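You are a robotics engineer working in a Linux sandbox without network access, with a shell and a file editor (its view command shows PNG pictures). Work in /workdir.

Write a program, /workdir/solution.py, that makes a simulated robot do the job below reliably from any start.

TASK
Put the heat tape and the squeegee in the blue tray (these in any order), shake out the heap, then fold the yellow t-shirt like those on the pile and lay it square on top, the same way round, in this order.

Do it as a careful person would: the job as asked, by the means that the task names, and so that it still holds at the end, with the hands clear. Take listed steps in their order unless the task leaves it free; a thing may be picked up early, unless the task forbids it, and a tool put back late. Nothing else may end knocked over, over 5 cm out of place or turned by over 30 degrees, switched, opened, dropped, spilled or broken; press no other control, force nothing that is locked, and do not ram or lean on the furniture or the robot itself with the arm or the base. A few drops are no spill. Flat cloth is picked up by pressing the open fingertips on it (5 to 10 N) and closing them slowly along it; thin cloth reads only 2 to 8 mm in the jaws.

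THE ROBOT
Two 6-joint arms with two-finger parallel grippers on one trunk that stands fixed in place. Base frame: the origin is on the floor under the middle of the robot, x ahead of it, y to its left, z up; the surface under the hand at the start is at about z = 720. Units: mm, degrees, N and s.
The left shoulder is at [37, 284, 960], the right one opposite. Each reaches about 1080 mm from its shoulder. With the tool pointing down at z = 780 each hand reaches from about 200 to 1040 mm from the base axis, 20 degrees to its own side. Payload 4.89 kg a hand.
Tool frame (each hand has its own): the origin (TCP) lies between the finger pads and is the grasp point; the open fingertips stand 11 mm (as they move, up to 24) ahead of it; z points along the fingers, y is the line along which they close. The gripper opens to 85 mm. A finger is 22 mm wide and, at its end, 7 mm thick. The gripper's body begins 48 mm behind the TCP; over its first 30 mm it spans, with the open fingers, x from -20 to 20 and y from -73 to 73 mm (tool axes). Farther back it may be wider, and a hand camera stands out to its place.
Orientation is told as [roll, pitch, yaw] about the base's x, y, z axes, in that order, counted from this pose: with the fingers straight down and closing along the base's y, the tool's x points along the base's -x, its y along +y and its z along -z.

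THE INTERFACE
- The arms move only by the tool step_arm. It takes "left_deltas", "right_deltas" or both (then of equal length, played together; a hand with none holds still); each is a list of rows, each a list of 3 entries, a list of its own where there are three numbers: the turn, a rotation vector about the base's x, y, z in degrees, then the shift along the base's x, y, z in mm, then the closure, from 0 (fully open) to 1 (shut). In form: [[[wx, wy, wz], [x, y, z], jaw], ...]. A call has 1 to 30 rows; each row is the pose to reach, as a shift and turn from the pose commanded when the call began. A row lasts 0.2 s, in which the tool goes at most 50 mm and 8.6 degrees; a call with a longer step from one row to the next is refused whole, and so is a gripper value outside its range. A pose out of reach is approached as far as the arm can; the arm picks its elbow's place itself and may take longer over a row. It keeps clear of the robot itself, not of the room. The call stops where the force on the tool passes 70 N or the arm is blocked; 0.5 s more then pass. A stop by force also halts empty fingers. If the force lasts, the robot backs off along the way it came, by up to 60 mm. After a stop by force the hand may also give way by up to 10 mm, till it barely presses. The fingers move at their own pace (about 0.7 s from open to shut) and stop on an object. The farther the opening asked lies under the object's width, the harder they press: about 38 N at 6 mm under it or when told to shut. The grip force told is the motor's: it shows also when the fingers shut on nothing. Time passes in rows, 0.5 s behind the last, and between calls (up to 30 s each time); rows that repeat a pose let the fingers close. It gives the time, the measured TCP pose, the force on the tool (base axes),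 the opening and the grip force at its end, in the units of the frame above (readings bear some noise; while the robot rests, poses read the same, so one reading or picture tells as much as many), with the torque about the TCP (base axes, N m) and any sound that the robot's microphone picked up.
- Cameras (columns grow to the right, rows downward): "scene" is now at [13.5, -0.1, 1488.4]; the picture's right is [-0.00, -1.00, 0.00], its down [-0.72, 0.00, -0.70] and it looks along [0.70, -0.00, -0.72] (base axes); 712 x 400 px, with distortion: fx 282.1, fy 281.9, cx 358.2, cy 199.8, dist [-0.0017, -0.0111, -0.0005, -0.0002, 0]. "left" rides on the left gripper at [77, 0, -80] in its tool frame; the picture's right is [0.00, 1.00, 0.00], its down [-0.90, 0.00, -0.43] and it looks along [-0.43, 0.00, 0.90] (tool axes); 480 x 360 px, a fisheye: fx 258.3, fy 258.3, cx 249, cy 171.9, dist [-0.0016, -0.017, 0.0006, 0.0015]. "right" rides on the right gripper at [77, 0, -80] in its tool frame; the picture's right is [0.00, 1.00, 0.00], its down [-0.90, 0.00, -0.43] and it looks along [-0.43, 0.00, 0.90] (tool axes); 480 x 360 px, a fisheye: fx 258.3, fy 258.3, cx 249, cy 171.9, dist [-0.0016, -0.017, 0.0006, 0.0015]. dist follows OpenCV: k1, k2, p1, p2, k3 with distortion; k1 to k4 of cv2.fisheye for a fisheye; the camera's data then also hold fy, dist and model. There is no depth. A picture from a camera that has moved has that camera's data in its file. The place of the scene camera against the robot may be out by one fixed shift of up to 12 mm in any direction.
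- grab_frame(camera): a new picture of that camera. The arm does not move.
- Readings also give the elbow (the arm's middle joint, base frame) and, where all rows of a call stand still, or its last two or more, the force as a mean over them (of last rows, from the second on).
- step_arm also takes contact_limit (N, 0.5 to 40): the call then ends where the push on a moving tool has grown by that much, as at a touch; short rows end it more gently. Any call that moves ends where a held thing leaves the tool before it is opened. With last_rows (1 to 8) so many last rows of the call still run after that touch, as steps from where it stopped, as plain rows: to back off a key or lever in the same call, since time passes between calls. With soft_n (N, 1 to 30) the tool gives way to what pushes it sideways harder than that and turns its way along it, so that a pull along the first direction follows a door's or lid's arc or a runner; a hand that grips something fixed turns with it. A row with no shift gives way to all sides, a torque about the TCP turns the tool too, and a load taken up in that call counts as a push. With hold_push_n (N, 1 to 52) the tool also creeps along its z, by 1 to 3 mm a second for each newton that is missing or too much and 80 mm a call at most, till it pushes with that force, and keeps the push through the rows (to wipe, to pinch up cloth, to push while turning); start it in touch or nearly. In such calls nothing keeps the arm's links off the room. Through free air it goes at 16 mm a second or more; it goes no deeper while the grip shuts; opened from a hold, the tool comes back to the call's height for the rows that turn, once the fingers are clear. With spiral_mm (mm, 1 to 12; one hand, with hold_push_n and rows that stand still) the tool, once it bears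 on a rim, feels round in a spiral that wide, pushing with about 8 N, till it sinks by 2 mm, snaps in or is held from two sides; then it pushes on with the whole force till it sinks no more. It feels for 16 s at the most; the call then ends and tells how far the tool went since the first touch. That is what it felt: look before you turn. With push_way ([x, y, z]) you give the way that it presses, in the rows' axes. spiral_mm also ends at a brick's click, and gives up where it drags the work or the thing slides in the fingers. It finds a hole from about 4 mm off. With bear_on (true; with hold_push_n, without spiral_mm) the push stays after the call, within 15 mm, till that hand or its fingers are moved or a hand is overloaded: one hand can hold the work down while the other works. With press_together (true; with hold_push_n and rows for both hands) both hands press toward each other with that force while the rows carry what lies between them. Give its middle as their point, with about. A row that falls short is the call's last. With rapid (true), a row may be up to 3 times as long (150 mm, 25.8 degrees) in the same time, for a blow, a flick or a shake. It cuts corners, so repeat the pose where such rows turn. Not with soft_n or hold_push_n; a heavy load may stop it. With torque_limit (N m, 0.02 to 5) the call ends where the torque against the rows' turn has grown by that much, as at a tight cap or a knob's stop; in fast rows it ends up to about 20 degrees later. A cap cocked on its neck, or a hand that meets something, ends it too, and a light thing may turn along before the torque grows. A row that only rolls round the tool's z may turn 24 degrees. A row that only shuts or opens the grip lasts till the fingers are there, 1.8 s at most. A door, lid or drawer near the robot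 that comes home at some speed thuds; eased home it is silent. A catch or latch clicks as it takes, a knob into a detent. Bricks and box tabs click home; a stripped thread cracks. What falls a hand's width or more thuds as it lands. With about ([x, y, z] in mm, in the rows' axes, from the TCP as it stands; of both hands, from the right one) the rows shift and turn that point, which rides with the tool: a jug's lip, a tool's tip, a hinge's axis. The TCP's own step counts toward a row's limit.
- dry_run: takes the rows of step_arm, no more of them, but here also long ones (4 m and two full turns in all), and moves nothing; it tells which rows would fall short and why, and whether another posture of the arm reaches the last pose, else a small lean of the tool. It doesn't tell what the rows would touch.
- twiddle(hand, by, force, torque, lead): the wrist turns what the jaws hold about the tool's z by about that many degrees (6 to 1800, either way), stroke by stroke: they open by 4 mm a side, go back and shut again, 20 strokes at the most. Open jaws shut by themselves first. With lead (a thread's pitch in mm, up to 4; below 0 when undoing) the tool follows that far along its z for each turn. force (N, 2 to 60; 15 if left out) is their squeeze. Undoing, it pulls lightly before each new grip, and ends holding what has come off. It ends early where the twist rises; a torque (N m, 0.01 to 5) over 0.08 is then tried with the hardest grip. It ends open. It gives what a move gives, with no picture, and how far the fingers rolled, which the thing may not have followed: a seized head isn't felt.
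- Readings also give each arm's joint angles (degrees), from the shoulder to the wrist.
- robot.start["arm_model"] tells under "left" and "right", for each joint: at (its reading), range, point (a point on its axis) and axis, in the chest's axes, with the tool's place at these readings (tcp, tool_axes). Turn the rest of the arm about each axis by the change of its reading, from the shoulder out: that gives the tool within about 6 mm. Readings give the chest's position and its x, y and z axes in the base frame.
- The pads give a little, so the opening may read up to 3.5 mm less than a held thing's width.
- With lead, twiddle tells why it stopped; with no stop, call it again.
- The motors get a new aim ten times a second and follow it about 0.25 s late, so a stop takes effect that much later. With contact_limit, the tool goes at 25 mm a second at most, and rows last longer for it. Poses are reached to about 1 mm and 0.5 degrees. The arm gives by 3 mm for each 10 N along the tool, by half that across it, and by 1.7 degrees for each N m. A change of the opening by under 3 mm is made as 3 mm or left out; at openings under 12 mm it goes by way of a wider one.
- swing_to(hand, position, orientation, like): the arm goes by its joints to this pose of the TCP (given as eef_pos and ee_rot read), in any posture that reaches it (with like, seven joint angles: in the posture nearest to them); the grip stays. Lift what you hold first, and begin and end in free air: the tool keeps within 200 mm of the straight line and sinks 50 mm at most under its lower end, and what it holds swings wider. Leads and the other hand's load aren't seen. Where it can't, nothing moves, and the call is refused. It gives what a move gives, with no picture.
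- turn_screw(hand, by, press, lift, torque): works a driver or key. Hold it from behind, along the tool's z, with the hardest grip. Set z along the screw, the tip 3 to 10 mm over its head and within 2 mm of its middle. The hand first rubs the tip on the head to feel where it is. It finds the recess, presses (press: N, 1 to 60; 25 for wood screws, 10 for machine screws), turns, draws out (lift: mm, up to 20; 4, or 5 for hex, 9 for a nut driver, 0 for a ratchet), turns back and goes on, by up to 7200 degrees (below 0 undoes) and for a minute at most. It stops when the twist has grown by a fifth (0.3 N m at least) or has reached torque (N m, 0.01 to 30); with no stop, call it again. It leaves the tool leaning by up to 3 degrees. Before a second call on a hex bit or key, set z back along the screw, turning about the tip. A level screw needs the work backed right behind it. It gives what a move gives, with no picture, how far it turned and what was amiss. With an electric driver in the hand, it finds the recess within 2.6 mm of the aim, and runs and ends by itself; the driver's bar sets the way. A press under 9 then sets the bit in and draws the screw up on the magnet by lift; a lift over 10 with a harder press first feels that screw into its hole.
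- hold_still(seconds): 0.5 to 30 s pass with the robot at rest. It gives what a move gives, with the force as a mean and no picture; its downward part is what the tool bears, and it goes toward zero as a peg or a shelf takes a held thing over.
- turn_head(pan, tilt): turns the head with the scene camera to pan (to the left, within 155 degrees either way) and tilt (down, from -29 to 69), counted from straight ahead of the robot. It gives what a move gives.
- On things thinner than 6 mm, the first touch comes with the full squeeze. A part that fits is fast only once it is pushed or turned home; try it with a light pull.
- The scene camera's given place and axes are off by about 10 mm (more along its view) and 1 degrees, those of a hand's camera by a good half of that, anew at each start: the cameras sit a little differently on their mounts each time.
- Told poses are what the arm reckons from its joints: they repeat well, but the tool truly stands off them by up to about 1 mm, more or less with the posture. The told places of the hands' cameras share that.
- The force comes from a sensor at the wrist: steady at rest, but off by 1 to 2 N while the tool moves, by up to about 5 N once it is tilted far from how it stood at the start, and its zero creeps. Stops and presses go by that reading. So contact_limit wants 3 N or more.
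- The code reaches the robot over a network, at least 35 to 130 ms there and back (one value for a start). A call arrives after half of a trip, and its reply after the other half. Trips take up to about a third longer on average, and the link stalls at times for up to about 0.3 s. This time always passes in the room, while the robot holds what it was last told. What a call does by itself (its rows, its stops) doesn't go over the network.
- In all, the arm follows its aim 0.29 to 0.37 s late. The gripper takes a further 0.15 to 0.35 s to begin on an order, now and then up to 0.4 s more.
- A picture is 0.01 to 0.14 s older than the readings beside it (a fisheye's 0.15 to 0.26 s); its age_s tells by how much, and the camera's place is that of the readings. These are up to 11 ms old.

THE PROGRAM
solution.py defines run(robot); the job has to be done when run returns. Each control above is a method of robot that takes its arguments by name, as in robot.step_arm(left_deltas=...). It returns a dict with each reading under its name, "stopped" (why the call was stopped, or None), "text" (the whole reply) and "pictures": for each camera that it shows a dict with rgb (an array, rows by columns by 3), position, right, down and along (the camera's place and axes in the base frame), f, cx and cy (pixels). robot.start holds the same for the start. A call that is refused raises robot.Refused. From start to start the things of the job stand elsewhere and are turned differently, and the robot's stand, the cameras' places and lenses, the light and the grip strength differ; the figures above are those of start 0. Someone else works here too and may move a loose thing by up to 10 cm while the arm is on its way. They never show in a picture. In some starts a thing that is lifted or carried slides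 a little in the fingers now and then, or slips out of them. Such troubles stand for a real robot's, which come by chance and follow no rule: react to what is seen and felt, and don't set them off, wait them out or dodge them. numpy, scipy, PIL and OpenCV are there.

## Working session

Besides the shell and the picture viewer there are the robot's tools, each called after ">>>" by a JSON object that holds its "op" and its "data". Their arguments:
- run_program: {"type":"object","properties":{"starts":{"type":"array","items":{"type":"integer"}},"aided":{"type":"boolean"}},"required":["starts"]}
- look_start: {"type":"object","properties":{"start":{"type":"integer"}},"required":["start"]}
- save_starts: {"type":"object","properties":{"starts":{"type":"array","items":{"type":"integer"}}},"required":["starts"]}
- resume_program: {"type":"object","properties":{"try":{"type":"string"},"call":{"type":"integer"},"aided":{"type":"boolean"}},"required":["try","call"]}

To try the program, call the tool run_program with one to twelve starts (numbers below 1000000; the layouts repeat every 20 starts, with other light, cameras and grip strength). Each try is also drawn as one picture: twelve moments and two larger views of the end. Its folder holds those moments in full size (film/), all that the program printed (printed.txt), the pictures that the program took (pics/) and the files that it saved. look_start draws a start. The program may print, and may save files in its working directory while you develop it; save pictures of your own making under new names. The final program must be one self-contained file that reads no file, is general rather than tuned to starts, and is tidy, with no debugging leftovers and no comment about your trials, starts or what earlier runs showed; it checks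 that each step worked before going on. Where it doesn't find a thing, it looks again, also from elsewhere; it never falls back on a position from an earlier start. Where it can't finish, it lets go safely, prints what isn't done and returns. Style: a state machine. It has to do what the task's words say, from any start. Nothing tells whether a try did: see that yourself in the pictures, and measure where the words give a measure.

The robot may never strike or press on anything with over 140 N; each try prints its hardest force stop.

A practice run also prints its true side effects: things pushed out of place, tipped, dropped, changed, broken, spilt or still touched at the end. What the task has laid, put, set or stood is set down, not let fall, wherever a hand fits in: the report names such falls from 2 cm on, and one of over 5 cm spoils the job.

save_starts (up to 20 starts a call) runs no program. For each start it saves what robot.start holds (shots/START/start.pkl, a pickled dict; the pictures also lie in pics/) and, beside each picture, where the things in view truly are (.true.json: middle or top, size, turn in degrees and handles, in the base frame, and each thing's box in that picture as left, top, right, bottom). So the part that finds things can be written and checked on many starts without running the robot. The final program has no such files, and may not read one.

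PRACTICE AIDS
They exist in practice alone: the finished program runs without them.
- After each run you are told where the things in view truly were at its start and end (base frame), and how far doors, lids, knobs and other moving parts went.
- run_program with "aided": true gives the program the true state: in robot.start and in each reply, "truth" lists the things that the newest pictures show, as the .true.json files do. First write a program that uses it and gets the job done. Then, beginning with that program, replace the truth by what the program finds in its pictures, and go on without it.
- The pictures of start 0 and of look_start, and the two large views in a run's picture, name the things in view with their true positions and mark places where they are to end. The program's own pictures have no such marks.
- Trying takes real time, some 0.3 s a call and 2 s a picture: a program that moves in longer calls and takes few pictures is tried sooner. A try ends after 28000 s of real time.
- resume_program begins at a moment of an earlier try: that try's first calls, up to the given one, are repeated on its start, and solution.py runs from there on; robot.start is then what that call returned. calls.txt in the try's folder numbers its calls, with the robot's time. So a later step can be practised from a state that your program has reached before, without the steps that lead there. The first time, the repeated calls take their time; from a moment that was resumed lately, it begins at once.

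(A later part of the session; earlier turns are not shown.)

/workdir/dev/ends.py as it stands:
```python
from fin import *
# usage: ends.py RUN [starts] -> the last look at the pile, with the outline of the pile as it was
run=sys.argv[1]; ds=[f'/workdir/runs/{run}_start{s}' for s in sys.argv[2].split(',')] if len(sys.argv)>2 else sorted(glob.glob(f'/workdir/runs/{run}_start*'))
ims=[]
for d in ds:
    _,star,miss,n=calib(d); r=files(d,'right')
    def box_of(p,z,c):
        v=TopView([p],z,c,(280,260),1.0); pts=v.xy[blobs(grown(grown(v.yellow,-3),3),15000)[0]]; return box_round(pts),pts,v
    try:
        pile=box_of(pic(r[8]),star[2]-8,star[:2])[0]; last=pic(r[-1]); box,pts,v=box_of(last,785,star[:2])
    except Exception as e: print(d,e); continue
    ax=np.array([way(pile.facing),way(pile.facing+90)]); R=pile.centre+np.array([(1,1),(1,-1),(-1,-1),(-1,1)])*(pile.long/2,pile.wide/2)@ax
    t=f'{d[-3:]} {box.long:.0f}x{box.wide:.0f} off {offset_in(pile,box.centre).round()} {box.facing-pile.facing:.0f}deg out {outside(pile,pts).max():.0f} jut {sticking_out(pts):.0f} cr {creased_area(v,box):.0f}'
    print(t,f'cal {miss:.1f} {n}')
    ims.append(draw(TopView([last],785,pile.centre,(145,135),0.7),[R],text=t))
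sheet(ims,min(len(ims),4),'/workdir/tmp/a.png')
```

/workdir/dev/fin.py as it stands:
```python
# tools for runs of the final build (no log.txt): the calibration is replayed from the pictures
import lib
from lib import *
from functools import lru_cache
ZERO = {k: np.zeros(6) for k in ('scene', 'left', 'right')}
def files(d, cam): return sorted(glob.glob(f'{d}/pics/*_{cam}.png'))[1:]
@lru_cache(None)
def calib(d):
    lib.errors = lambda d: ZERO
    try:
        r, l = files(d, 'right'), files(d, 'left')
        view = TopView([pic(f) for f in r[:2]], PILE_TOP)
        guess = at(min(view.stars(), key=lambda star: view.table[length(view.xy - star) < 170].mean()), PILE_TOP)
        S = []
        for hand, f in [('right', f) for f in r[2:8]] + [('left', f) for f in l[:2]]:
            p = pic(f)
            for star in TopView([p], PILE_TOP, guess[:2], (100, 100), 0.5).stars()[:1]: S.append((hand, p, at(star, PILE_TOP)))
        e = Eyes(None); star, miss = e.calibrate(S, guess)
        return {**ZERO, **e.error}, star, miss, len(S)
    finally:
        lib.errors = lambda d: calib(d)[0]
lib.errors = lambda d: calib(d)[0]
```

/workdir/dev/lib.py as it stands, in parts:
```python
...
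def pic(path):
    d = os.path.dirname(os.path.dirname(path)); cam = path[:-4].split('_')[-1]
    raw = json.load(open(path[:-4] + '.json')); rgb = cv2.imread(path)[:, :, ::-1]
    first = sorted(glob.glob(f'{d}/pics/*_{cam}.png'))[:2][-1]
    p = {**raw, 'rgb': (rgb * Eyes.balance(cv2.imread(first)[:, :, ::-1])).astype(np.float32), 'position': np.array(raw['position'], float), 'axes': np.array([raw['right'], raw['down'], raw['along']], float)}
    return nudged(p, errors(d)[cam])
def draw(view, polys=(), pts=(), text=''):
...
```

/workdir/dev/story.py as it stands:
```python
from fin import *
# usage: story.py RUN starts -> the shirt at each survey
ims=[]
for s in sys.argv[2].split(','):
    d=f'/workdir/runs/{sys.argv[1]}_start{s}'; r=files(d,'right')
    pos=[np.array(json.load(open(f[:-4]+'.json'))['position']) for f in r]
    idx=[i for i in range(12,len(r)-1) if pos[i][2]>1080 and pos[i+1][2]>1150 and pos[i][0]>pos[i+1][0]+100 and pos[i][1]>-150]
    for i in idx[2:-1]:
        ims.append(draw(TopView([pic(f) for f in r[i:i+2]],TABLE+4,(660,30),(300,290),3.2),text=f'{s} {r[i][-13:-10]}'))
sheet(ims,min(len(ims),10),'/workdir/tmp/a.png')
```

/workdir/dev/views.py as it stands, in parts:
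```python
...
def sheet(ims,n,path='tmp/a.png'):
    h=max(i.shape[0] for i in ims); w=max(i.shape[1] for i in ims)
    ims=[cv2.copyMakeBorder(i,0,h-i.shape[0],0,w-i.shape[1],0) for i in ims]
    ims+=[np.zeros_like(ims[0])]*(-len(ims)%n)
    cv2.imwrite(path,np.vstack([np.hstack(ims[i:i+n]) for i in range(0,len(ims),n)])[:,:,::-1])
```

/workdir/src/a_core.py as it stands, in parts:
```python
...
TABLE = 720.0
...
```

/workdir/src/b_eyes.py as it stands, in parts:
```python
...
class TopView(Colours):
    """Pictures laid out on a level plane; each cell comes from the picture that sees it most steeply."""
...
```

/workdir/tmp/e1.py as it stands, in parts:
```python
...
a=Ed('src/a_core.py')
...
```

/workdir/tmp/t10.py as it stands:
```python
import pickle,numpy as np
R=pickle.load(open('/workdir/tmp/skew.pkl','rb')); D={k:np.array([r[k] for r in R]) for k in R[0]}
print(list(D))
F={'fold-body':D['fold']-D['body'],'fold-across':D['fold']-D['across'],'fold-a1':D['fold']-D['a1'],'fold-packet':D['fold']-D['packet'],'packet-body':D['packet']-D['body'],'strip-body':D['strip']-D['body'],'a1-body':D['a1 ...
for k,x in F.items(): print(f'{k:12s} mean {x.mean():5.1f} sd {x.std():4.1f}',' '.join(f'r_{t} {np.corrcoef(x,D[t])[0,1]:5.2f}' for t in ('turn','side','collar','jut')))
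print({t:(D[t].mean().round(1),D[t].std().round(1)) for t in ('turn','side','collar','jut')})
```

>>> {"op": "run_program", "data": {"starts": [259,260,261,262,263,264,265,266,267,268,269,270]}}

```text
start 259: the program ran to its end; ended at 652 s after 343 calls; force stops 0; side effects: none; picture: runs/031_start259/film.png
truly, at the start (base frame, mm): heat tape middle [726.0, -281.0, 739.0], turned -91.0 degrees; tee tray top [825.0, -343.0, 733.0], turned -91.0 degrees; squeegee middle [724.0, -391.0, 740.0], turned -91.0 degrees; yellow t-shirt middle [630.0, 40.0, 748.0], its own corners (two of the hem, then the upper outer ends) [[569.0, 14.0, 722.0], [646.0, -36.0, 722.0], [687.0, -38.0, 721.0], [544.0, 76.0, 721.0]], the middle of its top edge [721.0, 86.0, 722.0], 20% lying open; blue tray middle [825.0, -343.0, 744.0], turned -91.0 degrees; shirt board middle [645.0, -340.0, 724.0], turned -91.0 degrees; folded yellow t-shirt middle [548.0, -342.0, 760.0], turned -90.0 degrees; folded yellow t-shirt middle [546.0, -339.0, 739.0], turned -92.0 degrees; napkin middle [702.0, 403.0, 738.0], its own corners [[626.0, 484.0, 725.0], [630.0, 325.0, 724.0], [775.0, 313.0, 734.0], [775.0, 483.0, 725.0]], 36% lying open; white bin middle [702.0, 405.0, 740.0], turned -90.0 degrees
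truly, at the end (base frame, mm): heat tape middle [827.0, -309.0, 743.0], turned -91.0 degrees; tee tray top [825.0, -343.0, 733.0], turned -91.0 degrees; squeegee middle [825.0, -381.0, 744.0], turned -91.0 degrees; yellow t-shirt middle [537.0, -339.0, 784.0], its own corners (two of the hem, then the upper outer ends) [[644.0, -292.0, 775.0], [637.0, -386.0, 777.0], [566.0, -399.0, 789.0], [544.0, -306.0, 780.0]], the middle of its top edge [647.0, -327.0, 774.0], 27% lying open; folded yellow t-shirt middle [548.0, -342.0, 760.0], turned -90.0 degrees; folded yellow t-shirt middle [546.0, -339.0, 739.0], turned -92.0 degrees; shirt board middle [645.0, -340.0, 724.0], turned -91.0 degrees; napkin middle [702.0, 403.0, 738.0], its own corners [[626.0, 484.0, 725.0], [630.0, 325.0, 724.0], [775.0, 313.0, 734.0], [775.0, 483.0, 725.0]], 36% lying open; white bin middle [702.0, 405.0, 740.0], turned -90.0 degrees
Setback: the arms were stopped: stopped in row 11 (right hand): the held thing left the tool; the commanded pose is now the measured one.
Done.

start 260: the program ran to its end; ended at 465 s after 258 calls; force stops 0; side effects: none; picture: runs/031_start260/film.png
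truly, at the start (base frame, mm): heat tape middle [756.0, -331.0, 739.0], turned -102.0 degrees; tee tray top [842.0, -410.0, 733.0], turned -102.0 degrees; squeegee middle [734.0, -438.0, 740.0], turned -102.0 degrees; yellow t-shirt middle [630.0, 46.0, 748.0], its own corners (two of the hem, then the upper outer ends) [[565.0, 59.0, 722.0], [601.0, -26.0, 722.0], [634.0, -50.0, 721.0], [579.0, 124.0, 721.0]], the middle of its top edge [731.0, 33.0, 722.0], 20% lying open; folded yellow t-shirt middle [570.0, -356.0, 760.0], turned -101.0 degrees; folded yellow t-shirt middle [568.0, -356.0, 739.0], turned -103.0 degrees; shirt board middle [666.0, -373.0, 724.0], turned -102.0 degrees; napkin middle [702.0, 403.0, 738.0], its own corners [[626.0, 484.0, 725.0], [630.0, 325.0, 724.0], [775.0, 313.0, 734.0], [775.0, 483.0, 725.0]], 36% lying open; white bin middle [702.0, 405.0, 740.0], turned -90.0 degrees; blue tray middle [842.0, -410.0, 744.0], turned -102.0 degrees
truly, at the end (base frame, mm): heat tape middle [851.0, -377.0, 743.0], turned -102.0 degrees; tee tray top [842.0, -410.0, 733.0], turned -102.0 degrees; squeegee middle [834.0, -447.0, 744.0], turned -102.0 degrees; yellow t-shirt middle [557.0, -354.0, 784.0], its own corners (two of the hem, then the upper outer ends) [[658.0, -339.0, 777.0], [642.0, -405.0, 776.0], [561.0, -389.0, 780.0], [620.0, -331.0, 784.0]], the middle of its top edge [672.0, -364.0, 772.0], 27% lying open; folded yellow t-shirt middle [570.0, -356.0, 760.0], turned -101.0 degrees; folded yellow t-shirt middle [568.0, -356.0, 739.0], turned -103.0 degrees; shirt board middle [666.0, -373.0, 724.0], turned -102.0 degrees; napkin middle [702.0, 403.0, 738.0], its own corners [[626.0, 484.0, 725.0], [630.0, 325.0, 724.0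], [775.0, 313.0, 734.0], [775.0, 483.0, 725.0]], 36% lying open; white bin middle [702.0, 405.0, 740.0], turned -90.0 degrees
Done.

start 261: the program ran to its end; ended at 529 s after 278 calls; force stops 0; side effects: none; picture: runs/031_start261/film.png
truly, at the start (base frame, mm): heat tape middle [777.0, -285.0, 739.0], turned -94.0 degrees; tee tray top [873.0, -351.0, 733.0], turned -94.0 degrees; squeegee middle [770.0, -395.0, 740.0], turned -94.0 degrees; yellow t-shirt middle [635.0, 52.0, 748.0], its own corners (two of the hem, then the upper outer ends) [[596.0, 105.0, 722.0], [565.0, 18.0, 722.0], [573.0, -22.0, 721.0], [650.0, 144.0, 721.0]], the middle of its top edge [701.0, -25.0, 722.0], 20% lying open; folded yellow t-shirt middle [596.0, -337.0, 760.0], turned -92.0 degrees; shirt board middle [693.0, -340.0, 724.0], turned -94.0 degrees; folded yellow t-shirt middle [595.0, -336.0, 739.0], turned -95.0 degrees; blue tray middle [873.0, -351.0, 744.0], turned -94.0 degrees; napkin middle [702.0, 403.0, 738.0], its own corners [[626.0, 484.0, 725.0], [630.0, 325.0, 724.0], [775.0, 313.0, 734.0], [775.0, 483.0, 725.0]], 36% lying open; white bin middle [702.0, 405.0, 740.0], turned -90.0 degrees
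truly, at the end (base frame, mm): heat tape middle [877.0, -319.0, 743.0], turned -94.0 degrees; tee tray top [873.0, -351.0, 733.0], turned -94.0 degrees; squeegee middle [870.0, -389.0, 744.0], turned -94.0 degrees; yellow t-shirt middle [582.0, -333.0, 785.0], its own corners (two of the hem, then the upper outer ends) [[682.0, -291.0, 776.0], [673.0, -377.0, 776.0], [616.0, -388.0, 789.0], [599.0, -281.0, 779.0]], the middle of its top edge [695.0, -330.0, 772.0], 27% lying open; folded yellow t-shirt middle [596.0, -337.0, 760.0], turned -92.0 degrees; folded yellow t-shirt middle [595.0, -336.0, 739.0], turned -95.0 degrees; napkin middle [702.0, 403.0, 738.0], its own corners [[626.0, 484.0, 725.0], [630.0, 325.0, 724.0], [775.0, 313.0, 734.0], [775.0, 483.0, 725.0]], 36% lying open; white bin middle [702.0, 405.0, 740.0], turned -90.0 degrees; shirt board middle [693.0, -340.0, 724.0], turned -94.0 degrees
Done.

start 262: the program ran to its end; ended at 503 s after 269 calls; force stops 0; side effects: none; picture: runs/031_start262/film.png
truly, at the start (base frame, mm): heat tape middle [747.0, -279.0, 739.0], turned -90.0 degrees; tee tray top [847.0, -340.0, 733.0], turned -90.0 degrees; squeegee middle [747.0, -389.0, 740.0], turned -90.0 degrees; yellow t-shirt middle [641.0, 54.0, 748.0], its own corners (two of the hem, then the upper outer ends) [[642.0, 119.0, 722.0], [566.0, 68.0, 722.0], [548.0, 32.0, 721.0], [709.0, 118.0, 721.0]], the middle of its top edge [647.0, -48.0, 722.0], 20% lying open; folded yellow t-shirt middle [570.0, -341.0, 760.0], turned -89.0 degrees; folded yellow t-shirt middle [568.0, -338.0, 739.0], turned -92.0 degrees; shirt board middle [667.0, -339.0, 724.0], turned -90.0 degrees; blue tray middle [847.0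, -340.0, 744.0], turned -90.0 degrees; napkin middle [702.0, 403.0, 738.0], its own corners [[626.0, 484.0, 725.0], [630.0, 325.0, 724.0], [775.0, 313.0, 734.0], [775.0, 483.0, 725.0]], 36% lying open; white bin middle [702.0, 405.0, 740.0], turned -90.0 degrees
truly, at the end (base frame, mm): heat tape middle [849.0, -307.0, 743.0], turned -90.0 degrees; tee tray top [847.0, -340.0, 733.0], turned -90.0 degrees; squeegee middle [847.0, -378.0, 744.0], turned -90.0 degrees; yellow t-shirt middle [560.0, -340.0, 783.0], its own corners (two of the hem, then the upper outer ends) [[654.0, -280.0, 775.0], [666.0, -383.0, 781.0], [586.0, -319.0, 775.0], [601.0, -313.0, 786.0]], the middle of its top edge [675.0, -328.0, 772.0], 29% lying open; folded yellow t-shirt middle [570.0, -341.0, 760.0], turned -89.0 degrees; folded yellow t-shirt middle [568.0, -338.0, 739.0], turned -92.0 degrees; napkin middle [702.0, 403.0, 738.0], its own corners [[626.0, 484.0, 725.0], [630.0, 325.0, 724.0], [775.0, 313.0, 734.0], [775.0, 483.0, 725.0]], 36% lying open; shirt board middle [667.0, -339.0, 724.0], turned -90.0 degrees; white bin middle [702.0, 405.0, 740.0], turned -90.0 degrees
Done.

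start 263: the program ran to its end; ended at 412 s after 234 calls; force stops 0; side effects: none; picture: runs/031_start263/film.png
truly, at the start (base frame, mm): heat tape middle [745.0, -290.0, 739.0], turned -90.0 degrees; tee tray top [845.0, -350.0, 733.0], turned -90.0 degrees; squeegee middle [745.0, -400.0, 740.0], turned -90.0 degrees; yellow t-shirt middle [648.0, 50.0, 748.0], its own corners (two of the hem, then the upper outer ends) [[690.0, 100.0, 722.0], [599.0, 110.0, 722.0], [562.0, 94.0, 721.0], [741.0, 56.0, 721.0]], the middle of its top edge [587.0, -32.0, 722.0], 21% lying open; folded yellow t-shirt middle [568.0, -354.0, 760.0], turned -89.0 degrees; napkin middle [702.0, 403.0, 738.0], its own corners [[626.0, 484.0, 725.0], [630.0, 325.0, 724.0], [775.0, 313.0, 734.0], [775.0, 483.0, 725.0]], 36% lying open; folded yellow t-shirt middle [566.0, -350.0, 739.0], turned -91.0 degrees; shirt board middle [665.0, -350.0, 724.0], turned -90.0 degrees; white bin middle [702.0, 405.0, 740.0], turned -90.0 degrees; blue tray middle [845.0, -350.0, 744.0], turned -90.0 degrees
truly, at the end (base frame, mm): heat tape middle [844.0, -317.0, 743.0], turned -90.0 degrees; tee tray top [845.0, -350.0, 733.0], turned -90.0 degrees; squeegee middle [846.0, -387.0, 744.0], turned -89.0 degrees; yellow t-shirt middle [553.0, -356.0, 783.0], its own corners (two of the hem, then the upper outer ends) [[651.0, -314.0, 777.0], [661.0, -397.0, 775.0], [583.0, -402.0, 780.0], [562.0, -315.0, 780.0]], the middle of its top edge [664.0, -356.0, 772.0], 27% lying open; folded yellow t-shirt middle [568.0, -354.0, 760.0], turned -89.0 degrees; folded yellow t-shirt middle [566.0, -350.0, 739.0], turned -91.0 degrees; shirt board middle [665.0, -350.0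, 724.0], turned -90.0 degrees; napkin middle [702.0, 403.0, 738.0], its own corners [[626.0, 484.0, 725.0], [630.0, 325.0, 724.0], [775.0, 313.0, 734.0], [775.0, 483.0, 725.0]], 36% lying open; white bin middle [702.0, 405.0, 740.0], turned -90.0 degrees
Done.

start 264: the program ran to its end; ended at 400 s after 233 calls; force stops 0; side effects: none; picture: runs/031_start264/film.png
truly, at the start (base frame, mm): heat tape middle [745.0, -280.0, 739.0], turned -89.0 degrees; tee tray top [846.0, -338.0, 733.0], turned -89.0 degrees; squeegee middle [747.0, -390.0, 740.0], turned -89.0 degrees; yellow t-shirt middle [649.0, 49.0, 748.0], its own corners (two of the hem, then the upper outer ends) [[698.0, 92.0, 722.0], [609.0, 115.0, 722.0], [570.0, 104.0, 721.0], [742.0, 41.0, 721.0]], the middle of its top edge [577.0, -23.0, 722.0], 21% lying open; folded yellow t-shirt middle [569.0, -346.0, 760.0], turned -88.0 degrees; folded yellow t-shirt middle [568.0, -342.0, 739.0], turned -90.0 degrees; shirt board middle [666.0, -341.0, 724.0], turned -89.0 degrees; napkin middle [702.0, 403.0, 738.0], its own corners [[626.0, 484.0, 725.0], [630.0, 325.0, 724.0], [775.0, 313.0, 734.0], [775.0, 483.0, 725.0]], 36% lying open; white bin middle [702.0, 405.0, 740.0], turned -90.0 degrees; blue tray middle [846.0, -338.0, 744.0], turned -89.0 degrees
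truly, at the end (base frame, mm): heat tape middle [847.0, -305.0, 743.0], turned -89.0 degrees; tee tray top [846.0, -338.0, 733.0], turned -89.0 degrees; squeegee middle [847.0, -376.0, 744.0], turned -89.0 degrees; yellow t-shirt middle [561.0, -349.0, 784.0], its own corners (two of the hem, then the upper outer ends) [[653.0, -299.0, 775.0], [658.0, -391.0, 775.0], [612.0, -391.0, 784.0], [577.0, -304.0, 779.0]], the middle of its top edge [679.0, -344.0, 772.0], 27% lying open; folded yellow t-shirt middle [569.0, -346.0, 760.0], turned -88.0 degrees; folded yellow t-shirt middle [568.0, -342.0, 739.0], turned -90.0 degrees; napkin middle [702.0, 403.0, 738.0], its own corners [[626.0, 484.0, 725.0], [630.0, 325.0, 724.0], [775.0, 313.0, 734.0], [775.0, 483.0, 725.0]], 36% lying open; shirt board middle [666.0, -341.0, 724.0], turned -89.0 degrees; white bin middle [702.0, 405.0, 740.0], turned -90.0 degrees
Done.

start 265: the program ran to its end; ended at 739 s after 390 calls; force stops 0; side effects: none; picture: runs/031_start265/film.png
truly, at the start (base frame, mm): heat tape middle [747.0, -296.0, 739.0], turned -93.0 degrees; tee tray top [843.0, -361.0, 733.0], turned -93.0 degrees; squeegee middle [740.0, -405.0, 740.0], turned -93.0 degrees; yellow t-shirt middle [642.0, 32.0, 748.0], its own corners (two of the hem, then the upper outer ends) [[660.0, -31.0, 722.0], [718.0, 39.0, 722.0], [726.0, 79.0, 721.0], [595.0, -49.0, 721.0]], the middle of its top edge [607.0, 128.0, 722.0], 20% lying open; folded yellow t-shirt middle [566.0, -348.0, 760.0], turned -92.0 degrees; shirt board middle [663.0, -351.0, 724.0], turned -93.0 degrees; folded yellow t-shirt middle [564.0, -347.0, 739.0], turned -95.0 degrees; blue tray middle [843.0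, -361.0, 744.0], turned -93.0 degrees; napkin middle [702.0, 403.0, 738.0], its own corners [[626.0, 484.0, 725.0], [630.0, 325.0, 724.0], [775.0, 313.0, 734.0], [775.0, 483.0, 725.0]], 36% lying open; white bin middle [702.0, 405.0, 740.0], turned -90.0 degrees
truly, at the end (base frame, mm): heat tape middle [846.0, -328.0, 743.0], turned -94.0 degrees; tee tray top [843.0, -361.0, 733.0], turned -93.0 degrees; squeegee middle [841.0, -399.0, 744.0], turned -93.0 degrees; yellow t-shirt middle [563.0, -350.0, 783.0], its own corners (two of the hem, then the upper outer ends) [[667.0, -298.0, 775.0], [661.0, -391.0, 779.0], [616.0, -389.0, 785.0], [606.0, -312.0, 779.0]], the middle of its top edge [673.0, -346.0, 772.0], 27% lying open; folded yellow t-shirt middle [566.0, -348.0, 760.0], turned -92.0 degrees; folded yellow t-shirt middle [564.0, -347.0, 739.0], turned -95.0 degrees; shirt board middle [663.0, -351.0, 724.0], turned -93.0 degrees; napkin middle [702.0, 403.0, 738.0], its own corners [[626.0, 484.0, 725.0], [630.0, 325.0, 724.0], [775.0, 313.0, 734.0], [775.0, 483.0, 725.0]], 36% lying open; white bin middle [702.0, 405.0, 740.0], turned -90.0 degrees
Setback: the arms were stopped: stopped in row 6 (left hand): the held thing left the tool; the commanded pose is now the measured one.
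Setback: the right hand holds no cloth.
Done.

start 266: the program ran to its end; ended at 414 s after 232 calls; force stops 0; side effects: none; picture: runs/031_start266/film.png
truly, at the start (base frame, mm): heat tape middle [766.0, -332.0, 739.0], turned -97.0 degrees; tee tray top [858.0, -403.0, 733.0], turned -97.0 degrees; squeegee middle [752.0, -441.0, 740.0], turned -97.0 degrees; yellow t-shirt middle [647.0, 35.0, 748.0], its own corners (two of the hem, then the upper outer ends) [[696.0, -8.0, 722.0], [708.0, 83.0, 722.0], [692.0, 120.0, 721.0], [652.0, -58.0, 721.0]], the middle of its top edge [566.0, 97.0, 722.0], 20% lying open; folded yellow t-shirt middle [582.0, -372.0, 760.0], turned -96.0 degrees; folded yellow t-shirt middle [581.0, -374.0, 739.0], turned -98.0 degrees; shirt board middle [679.0, -381.0, 724.0], turned -97.0 degrees; napkin middle [701.0, 403.0, 738.0], its own corners [[625.0, 484.0, 725.0], [630.0, 325.0, 724.0], [775.0, 314.0, 734.0], [774.0, 483.0, 725.0]], 36% lying open; white bin middle [702.0, 405.0, 740.0], turned -90.0 degrees
truly, at the end (base frame, mm): heat tape middle [863.0, -371.0, 743.0], turned -97.0 degrees; tee tray top [858.0, -403.0, 733.0], turned -97.0 degrees; squeegee middle [853.0, -440.0, 744.0], turned -97.0 degrees; yellow t-shirt middle [574.0, -372.0, 784.0], its own corners (two of the hem, then the upper outer ends) [[679.0, -321.0, 775.0], [667.0, -427.0, 774.0], [609.0, -424.0, 785.0], [572.0, -364.0, 787.0]], the middle of its top edge [687.0, -382.0, 772.0], 28% lying open; folded yellow t-shirt middle [582.0, -372.0, 760.0], turned -96.0 degrees; folded yellow t-shirt middle [581.0, -374.0, 739.0], turned -99.0 degrees; napkin middle [701.0, 403.0, 738.0], its own corners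 [[625.0, 484.0, 725.0], [630.0, 325.0, 724.0], [775.0, 314.0, 734.0], [774.0, 483.0, 725.0]], 36% lying open; shirt board middle [679.0, -381.0, 724.0], turned -97.0 degrees; white bin middle [702.0, 405.0, 740.0], turned -90.0 degrees
Done.

start 267: the program ran to its end; ended at 405 s after 238 calls; force stops 0; side effects: none; picture: runs/031_start267/film.png
truly, at the start (base frame, mm): heat tape middle [786.0, -288.0, 739.0], turned -90.0 degrees; tee tray top [887.0, -348.0, 733.0], turned -90.0 degrees; squeegee middle [787.0, -398.0, 740.0], turned -90.0 degrees; yellow t-shirt middle [647.0, 35.0, 748.0], its own corners (two of the hem, then the upper outer ends) [[696.0, -9.0, 722.0], [708.0, 82.0, 722.0], [693.0, 119.0, 721.0], [650.0, -58.0, 721.0]], the middle of its top edge [567.0, 98.0, 722.0], 20% lying open; folded yellow t-shirt middle [609.0, -351.0, 760.0], turned -89.0 degrees; folded yellow t-shirt middle [608.0, -348.0, 739.0], turned -91.0 degrees; shirt board middle [707.0, -348.0, 724.0], turned -90.0 degrees; napkin middle [701.0, 403.0, 738.0], its own corners [[625.0, 484.0, 725.0], [630.0, 325.0, 724.0], [775.0, 314.0, 734.0], [774.0, 483.0, 725.0]], 36% lying open; white bin middle [702.0, 405.0, 740.0], turned -90.0 degrees; blue tray middle [887.0, -348.0, 744.0], turned -90.0 degrees
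truly, at the end (base frame, mm): heat tape middle [888.0, -315.0, 743.0], turned -90.0 degrees; tee tray top [887.0, -348.0, 733.0], turned -90.0 degrees; squeegee middle [887.0, -385.0, 744.0], turned -90.0 degrees; yellow t-shirt middle [597.0, -350.0, 784.0], its own corners (two of the hem, then the upper outer ends) [[691.0, -309.0, 779.0], [693.0, -377.0, 776.0], [614.0, -395.0, 780.0], [600.0, -325.0, 779.0]], the middle of its top edge [710.0, -335.0, 773.0], 27% lying open; folded yellow t-shirt middle [609.0, -351.0, 760.0], turned -89.0 degrees; folded yellow t-shirt middle [608.0, -348.0, 739.0], turned -91.0 degrees; napkin middle [701.0, 403.0, 738.0], its own corners [[625.0, 484.0, 725.0], [630.0, 325.0, 724.0], [775.0, 314.0, 734.0], [774.0, 483.0, 725.0]], 36% lying open; white bin middle [702.0, 405.0, 740.0], turned -90.0 degrees; shirt board middle [707.0, -348.0, 724.0], turned -90.0 degrees
Done.

start 268: the program ran to its end; ended at 416 s after 232 calls; force stops 0; side effects: none; picture: runs/031_start268/film.png
truly, at the start (base frame, mm): heat tape middle [774.0, -336.0, 739.0], turned -96.0 degrees; tee tray top [867.0, -406.0, 733.0], turned -96.0 degrees; squeegee middle [762.0, -445.0, 740.0], turned -96.0 degrees; yellow t-shirt middle [648.0, 36.0, 748.0], its own corners (two of the hem, then the upper outer ends) [[704.0, 2.0, 722.0], [700.0, 93.0, 722.0], [679.0, 128.0, 721.0], [668.0, -55.0, 721.0]], the middle of its top edge [559.0, 84.0, 722.0], 21% lying open; folded yellow t-shirt middle [591.0, -379.0, 760.0], turned -95.0 degrees; shirt board middle [688.0, -387.0, 724.0], turned -96.0 degrees; folded yellow t-shirt middle [590.0, -380.0, 739.0], turned -98.0 degrees; blue tray middle [867.0,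 -406.0, 744.0], turned -96.0 degrees; napkin middle [701.0, 403.0, 738.0], its own corners [[625.0, 484.0, 725.0], [630.0, 325.0, 724.0], [775.0, 314.0, 734.0], [774.0, 483.0, 725.0]], 36% lying open; white bin middle [702.0, 405.0, 740.0], turned -90.0 degrees
truly, at the end (base frame, mm): heat tape middle [871.0, -372.0, 743.0], turned -96.0 degrees; tee tray top [867.0, -406.0, 733.0], turned -96.0 degrees; squeegee middle [862.0, -444.0, 744.0], turned -96.0 degrees; yellow t-shirt middle [579.0, -377.0, 784.0], its own corners (two of the hem, then the upper outer ends) [[678.0, -338.0, 781.0], [671.0, -422.0, 777.0], [614.0, -421.0, 780.0], [632.0, -340.0, 783.0]], the middle of its top edge [693.0, -383.0, 772.0], 27% lying open; folded yellow t-shirt middle [591.0, -379.0, 760.0], turned -95.0 degrees; folded yellow t-shirt middle [590.0, -380.0, 739.0], turned -98.0 degrees; napkin middle [701.0, 403.0, 738.0], its own corners [[625.0, 484.0, 725.0], [630.0, 325.0, 724.0], [775.0, 314.0, 734.0], [774.0, 483.0, 725.0]], 36% lying open; shirt board middle [688.0, -387.0, 724.0], turned -96.0 degrees; white bin middle [702.0, 405.0, 740.0], turned -90.0 degrees
Done.

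start 269: the program ran to its end; ended at 712 s after 354 calls; force stops 0; side effects: none; picture: runs/031_start269/film.png
truly, at the start (base frame, mm): heat tape middle [770.0, -328.0, 739.0], turned -108.0 degrees; tee tray top [847.0, -415.0, 733.0], turned -108.0 degrees; squeegee middle [737.0, -432.0, 740.0], turned -108.0 degrees; yellow t-shirt middle [629.0, 45.0, 748.0], its own corners (two of the hem, then the upper outer ends) [[564.0, 53.0, 722.0], [607.0, -28.0, 722.0], [641.0, -50.0, 721.0], [573.0, 119.0, 721.0]], the middle of its top edge [731.0, 40.0, 722.0], 20% lying open; folded yellow t-shirt middle [582.0, -334.0, 760.0], turned -106.0 degrees; folded yellow t-shirt middle [580.0, -330.0, 739.0], turned -109.0 degrees; shirt board middle [676.0, -361.0, 724.0], turned -108.0 degrees; napkin middle [702.0, 403.0, 738.0], its own corners [[626.0, 484.0, 725.0], [630.0, 325.0, 724.0], [775.0, 313.0, 734.0], [775.0, 483.0, 725.0]], 36% lying open; white bin middle [702.0, 405.0, 740.0], turned -90.0 degrees; blue tray middle [847.0, -415.0, 744.0], turned -108.0 degrees
truly, at the end (base frame, mm): heat tape middle [860.0, -384.0, 743.0], turned -101.0 degrees; tee tray top [847.0, -415.0, 733.0], turned -108.0 degrees; squeegee middle [838.0, -451.0, 744.0], turned -108.0 degrees; yellow t-shirt middle [570.0, -327.0, 784.0], its own corners (two of the hem, then the upper outer ends) [[681.0, -294.0, 775.0], [664.0, -373.0, 774.0], [586.0, -367.0, 780.0], [601.0, -314.0, 784.0]], the middle of its top edge [676.0, -355.0, 772.0], 27% lying open; folded yellow t-shirt middle [582.0, -334.0, 760.0], turned -106.0 degrees; folded yellow t-shirt middle [580.0, -330.0, 739.0], turned -109.0 degrees; napkin middle [702.0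, 403.0, 738.0], its own corners [[626.0, 484.0, 725.0], [630.0, 325.0, 724.0], [775.0, 313.0, 734.0], [775.0, 483.0, 725.0]], 36% lying open; shirt board middle [676.0, -361.0, 724.0], turned -108.0 degrees; white bin middle [702.0, 405.0, 740.0], turned -90.0 degrees
Done.

start 270: the program ran to its end; ended at 430 s after 242 calls; force stops 0; side effects: none; picture: runs/031_start270/film.png
truly, at the start (base frame, mm): heat tape middle [773.0, -282.0, 739.0], turned -94.0 degrees; tee tray top [869.0, -348.0, 733.0], turned -94.0 degrees; squeegee middle [766.0, -391.0, 740.0], turned -94.0 degrees; yellow t-shirt middle [632.0, 36.0, 748.0], its own corners (two of the hem, then the upper outer ends) [[587.0, -12.0, 722.0], [678.0, -26.0, 722.0], [715.0, -12.0, 721.0], [539.0, 34.0, 721.0]], the middle of its top edge [696.0, 115.0, 722.0], 20% lying open; folded yellow t-shirt middle [592.0, -333.0, 760.0], turned -93.0 degrees; folded yellow t-shirt middle [591.0, -332.0, 739.0], turned -95.0 degrees; napkin middle [702.0, 403.0, 738.0], its own corners [[626.0, 484.0, 725.0], [630.0, 325.0, 724.0], [775.0, 313.0, 734.0], [775.0, 483.0, 725.0]], 36% lying open; white bin middle [702.0, 405.0, 740.0], turned -90.0 degrees; shirt board middle [689.0, -336.0, 724.0], turned -94.0 degrees
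truly, at the end (base frame, mm): heat tape middle [873.0, -315.0, 743.0], turned -99.0 degrees; tee tray top [869.0, -348.0, 733.0], turned -94.0 degrees; squeegee middle [867.0, -386.0, 744.0], turned -94.0 degrees; yellow t-shirt middle [581.0, -332.0, 785.0], its own corners (two of the hem, then the upper outer ends) [[682.0, -296.0, 778.0], [677.0, -361.0, 781.0], [587.0, -354.0, 780.0], [622.0, -329.0, 788.0]], the middle of its top edge [688.0, -332.0, 772.0], 26% lying open; folded yellow t-shirt middle [592.0, -333.0, 760.0], turned -93.0 degrees; folded yellow t-shirt middle [591.0, -332.0, 739.0], turned -95.0 degrees; napkin middle [702.0, 403.0, 738.0], its own corners [[626.0, 484.0, 725.0], [630.0, 325.0, 724.0], [775.0, 313.0, 734.0], [775.0, 483.0, 725.0]], 36% lying open; white bin middle [702.0, 405.0, 740.0], turned -90.0 degrees; shirt board middle [689.0, -336.0, 724.0], turned -94.0 degrees
Done.
```

```bash
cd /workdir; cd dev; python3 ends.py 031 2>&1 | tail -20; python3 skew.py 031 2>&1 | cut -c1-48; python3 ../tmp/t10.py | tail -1
```

```text
259 227x188 off [-1.  2.] 1deg out 6 jut 5 cr 0 cal 0.7 8
260 225x180 off [-3. -3.] -1deg out 2 jut 5 cr 0 cal 0.4 8
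261 225x182 off [-4. -1.] 1deg out 4 jut 5 cr 0 cal 0.6 8
262 231x197 off [ 1. -0.] 1deg out 8 jut 4 cr 0 cal 0.5 8
263 224x190 off [-5. -5.] -1deg out 9 jut 4 cr 0 cal 0.3 8
264 235x189 off [ 4. -3.] -1deg out 9 jut 6 cr 15 cal 0.3 8
265 227x185 off [ 3. -5.] 1deg out 4 jut 7 cr 0 cal 0.5 8
266 228x192 off [2. 2.] 1deg out 7 jut 6 cr 4 cal 0.5 8
267 227x186 off [-1.  2.] 3deg out 7 jut 5 cr 0 cal 0.4 8
268 226x183 off [-3. -1.] 1deg out 4 jut 8 cr 0 cal 0.5 8
269 223x192 off [-5.  5.] 4deg out 12 jut 9 cr 72 cal 0.7 8
270 220x177 off [-4.  1.] 2deg out 2 jut 3 cr 0 cal 0.7 8
259 turn 3.5 side 2.2 collar 10.7 jut 4.9 body 3
260 turn 2.4 side 2.8 collar 8.6 jut 4.9 body -0
261 turn 2.0 side -1.5 collar 3.4 jut 4.8 body 1
262 turn 2.0 side 2.4 collar 7.3 jut 3.7 body -2
263 turn -1.8 side -3.4 collar -7.7 jut 3.8 body
264 turn -0.5 side -5.3 collar -6.6 jut 5.6 body
265 turn 2.2 side -4.7 collar 0.7 jut 7.2 body -
266 turn -0.1 side 0.3 collar 0.1 jut 6.5 body -
267 turn 5.9 side 1.0 collar 15.5 jut 5.1 body 0
268 turn 1.8 side -0.4 collar 4.0 jut 7.6 body -
269 turn 2.5 side -4.1 collar 2.1 jut 9.5 body 2
270 turn 2.1 side 0.0 collar 5.2 jut 3.0 body 0.
{'turn': (np.float64(1.8), np.float64(1.9)), 'side': (np.float64(-0.9), np.float64(2.8)), 'collar': (np.float64(3.6), np.float64(6.4)), 'jut': (np.float64(5.6), np.float64(1.8))}
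```

View /workdir/tmp/a.png

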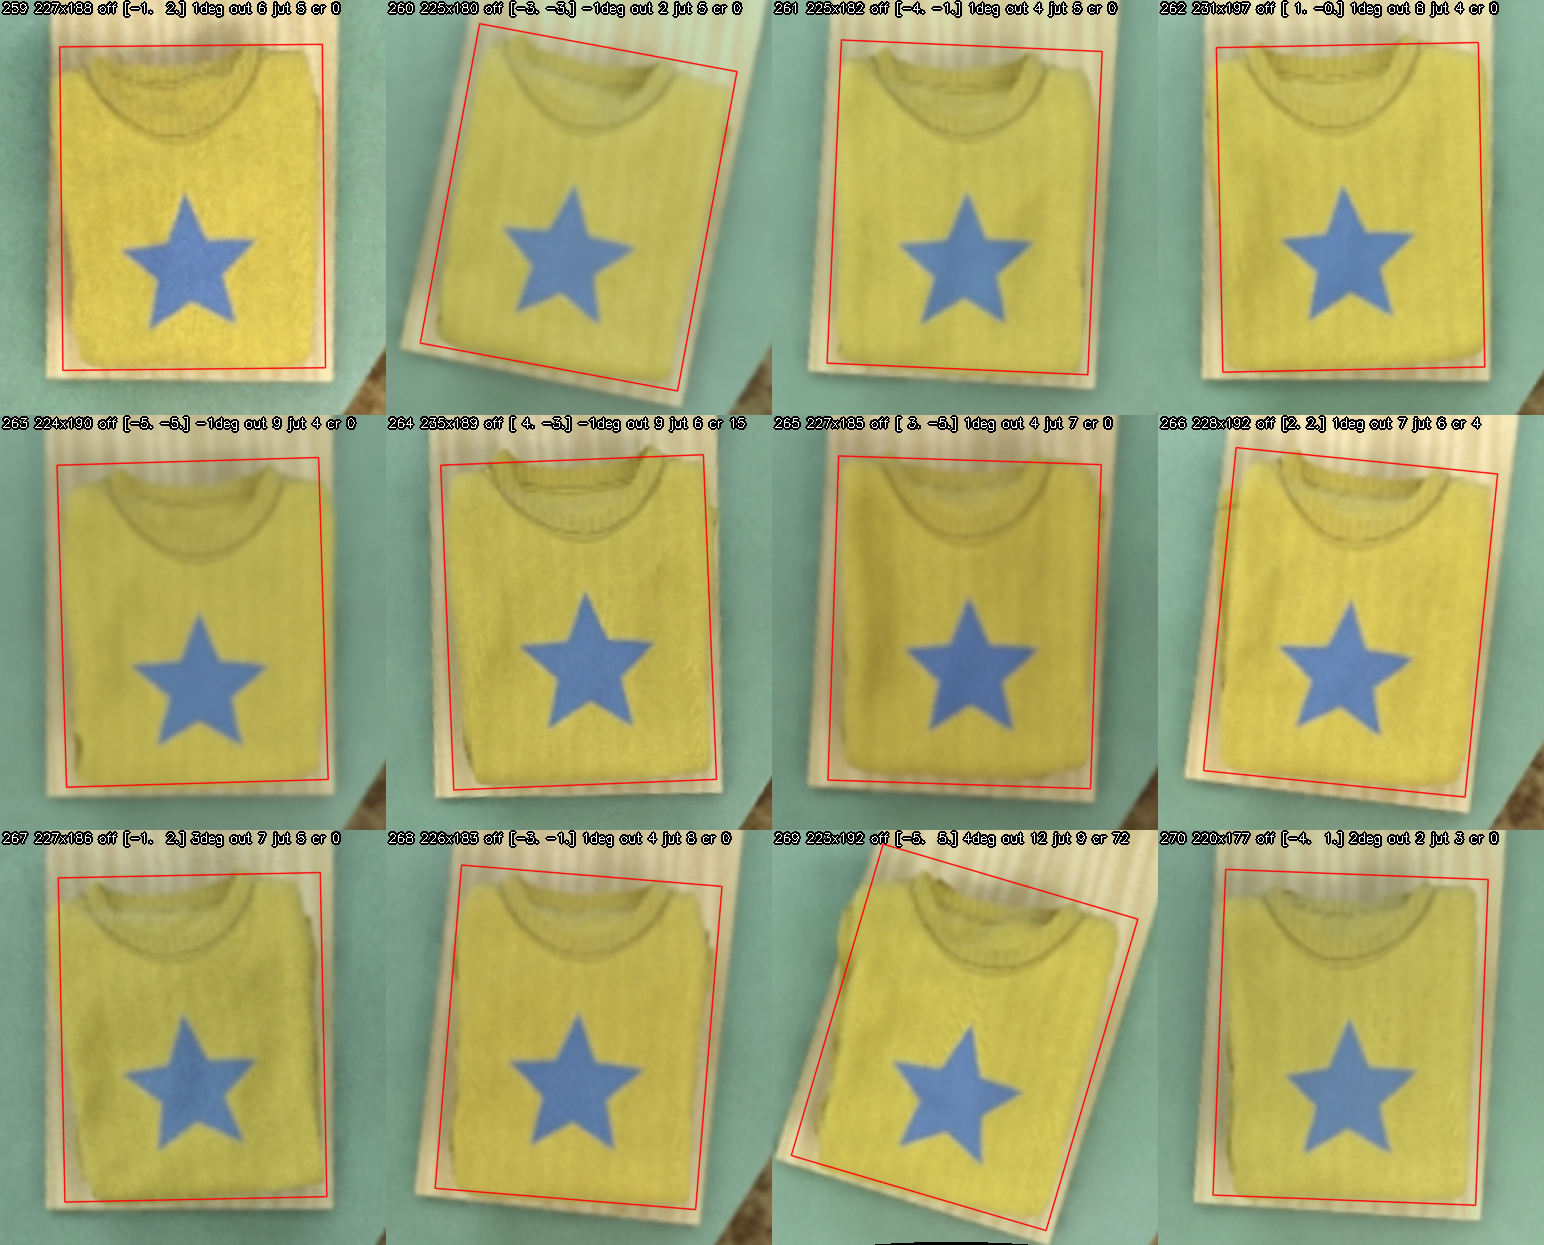

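```bash
cd /workdir/dev; python3 story.py 031 259,265,269; cp ../tmp/a.png ../tmp/b.png; cat sides.py | head -20
```

```text
from fin import *
# usage: sides.py RUN starts -> oblique views of the finished pile (from the survey before the last looks)
ims=[]
for s in sys.argv[2].split(','):
    d=f'/workdir/runs/{sys.argv[1]}_start{s}'; r=files(d,'right'); star=calib(d)[1]
    for f in (r[-4],):
        p=pic(f); u,v,_=project(p,star+(45,0,0)); u,v=int(u),int(v)
        im=np.clip(p['rgb'],0,255).astype(np.uint8); im=cv2.copyMakeBorder(im,100,100,100,100,0)[v+100-60:v+100+60,u+100-50:u+100+50]
        im=cv2.resize(im,None,fx=3,fy=3,interpolation=cv2.INTER_CUBIC); cv2.putText(im,s,(2,14),0,0.5,(255,255,255),1); ims.append(im)
sheet(ims,min(len(ims),6),'/workdir/tmp/a.png')
```

View /workdir/tmp/b.png

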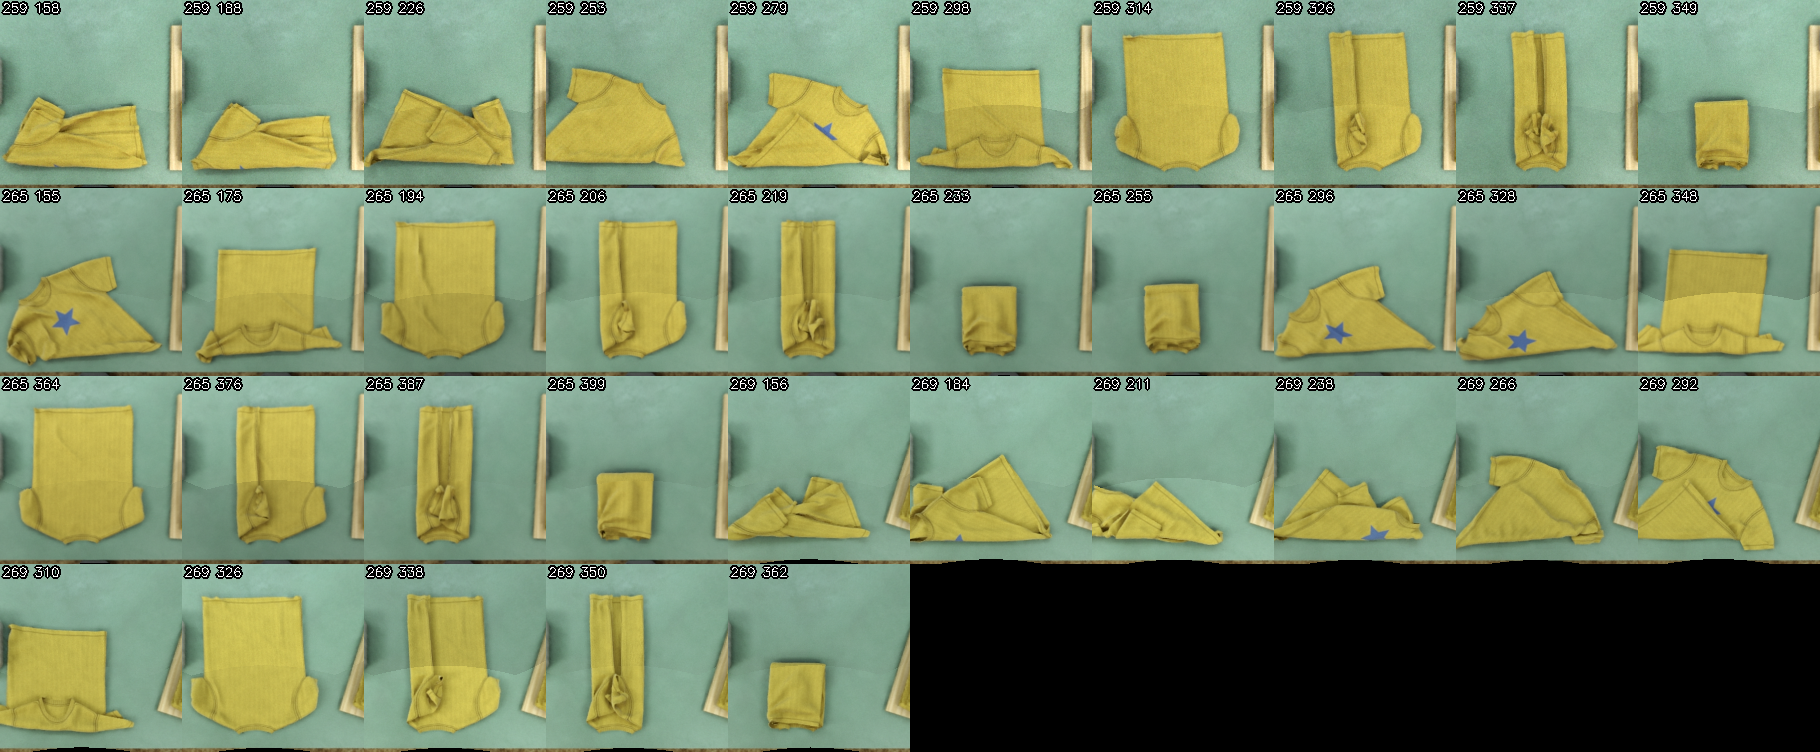

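View /workdir/runs/031_start269/film.png

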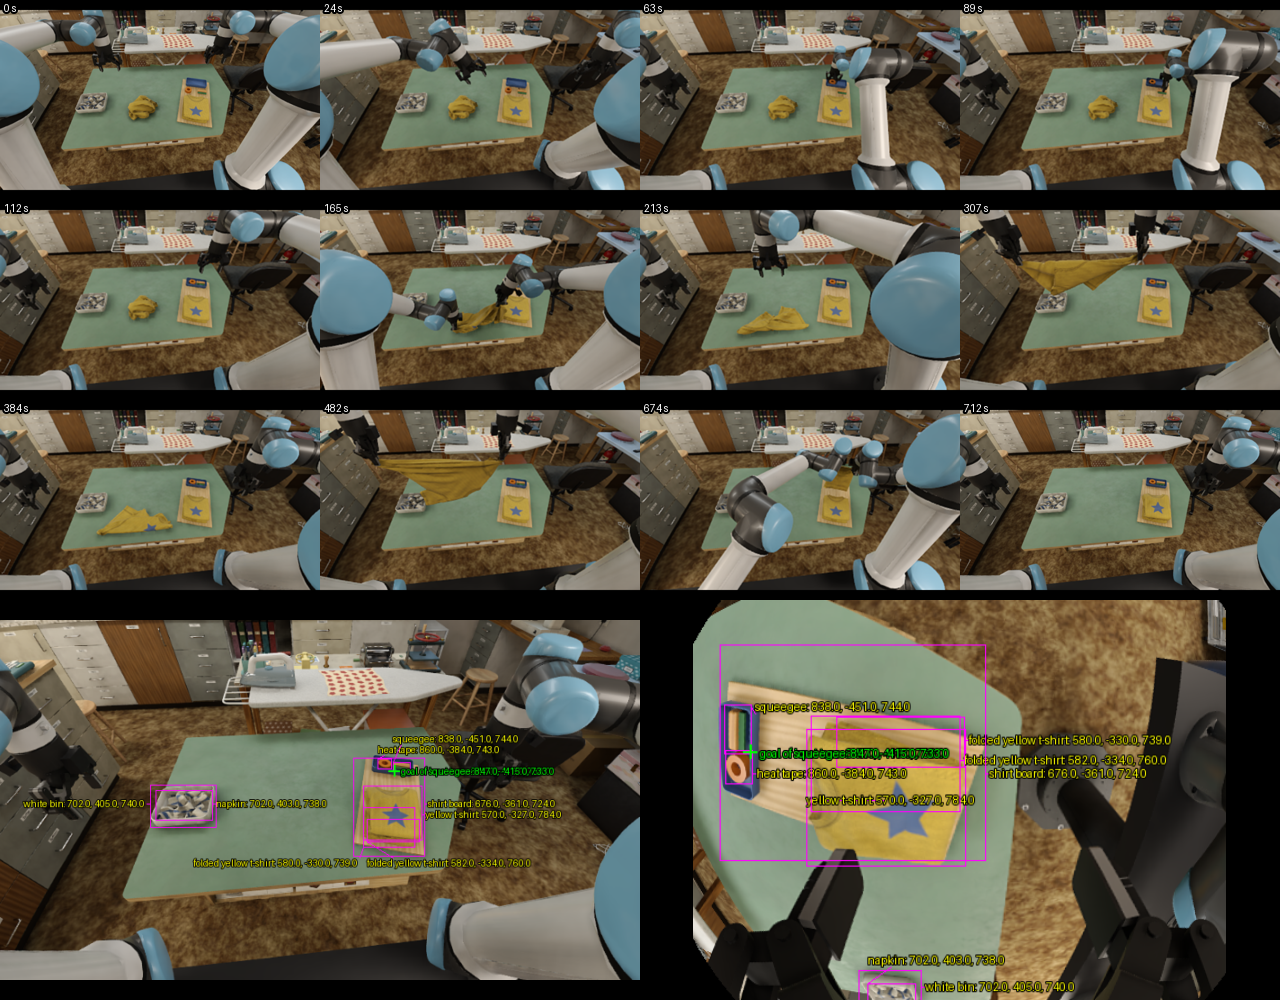

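```bash
cd /workdir; python3 - <<'E'
L=[l.split() for l in open('/workdir/runs/031_start265/calls.txt') if l[0].isdigit()]
k=''.join({'step_arm':'s','grab_frame':'g','dry_run':'d'}[l[3]] for l in L)
for i in range(0,len(k),50): print(i+1,L[i][1],k[i:i+50])
for l in L[218:256]: print(l[0],l[1],l[3][0],end=' | ')
E
ls runs/031_start265/pics | grep png | sed -n '/^23[0-9]/,/^26/p' | tr '\n' ' '; ls runs/031_start265/film; cd dev; python3 - <<'E'
from fin import *
d='/workdir/runs/031_start265'; r=files(d,'right'); ims=[]
for n in ('233','255'):
    i=[i for i,f in enumerate(r) if f[-13:-10]==n][0]
    ims.append(draw(TopView([pic(f) for f in r[i:i+2]],TABLE+4,(545,30),(170,170),0.7),text=n))
    ims.append(cv2.resize(cv2.imread(r[i])[:,:,::-1],(648,486))[:,81:567])
sheet(ims,4,'/workdir/tmp/a.png')
E
```

```text
1 2.5 sgsgsgsgsgsgsgsgssgssgssgsgsgsgsgsgsgsgsgsgsssssss
51 64.3 gsgsgsgsgsgsgsgsgsssssssgsgsgsgsgsgsgsgsgsgsgsgsgs
101 126.9 sssssgdsssssssgdsssssssdssssgsgdssssssssdssssgsgds
151 240.5 ssssssdssssgsgdsssssssgsgdssssssssgsgdssssssssgsgs
201 340.2 gdsssssssssssssssgsgsssssssssgdssssssssgdssssssssd
251 435.5 ssssgsgdssssssssssssgdsssssssdssssgsgdsssssssssdss
301 558.6 ssgsgdssssssdssssgsgdsssssssgsgdsssssssgsgdsssssss
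351 675.3 gsgsgdsssssdsssdsssssgsgsgsgsgssssssssss
219 371.3 s | 220 371.4 g | 221 373.5 s | 222 374.7 s | 223 377.4 s | 224 378.9 s | 225 379.7 s | 226 382.4 s | 227 385.7 s | 228 388.3 s | 229 392.0 s | 230 392.1 g | 231 392.3 d | 232 395.0 s | 233 397.1 s | 234 398.4 s | 235 402.6 s | 236 405.1 s | 237 407.1 s | 238 410.4 s | 239 414.1 s | 240 414.2 g | 241 414.4 d | 242 416.9 s | 243 418.4 s | 244 419.7 s | 245 422.8 s | 246 425.9 s | 247 428.8 s | 248 429.6 s | 249 431.9 s | 250 432.1 d | 251 435.5 s | 252 439.4 s | 253 442.1 s | 254 444.2 s | 255 444.3 g | 256 446.0 s | 233_right.png 235_right.png 237_right.png 255_right.png 258_right.png 269_left.png 00_0s.png
01_24s.png
02_62s.png
03_87s.png
04_126s.png
05_163s.png
06_235s.png
07_295s.png
08_414s.png
09_524s.png
10_684s.png
11_739s.png
```

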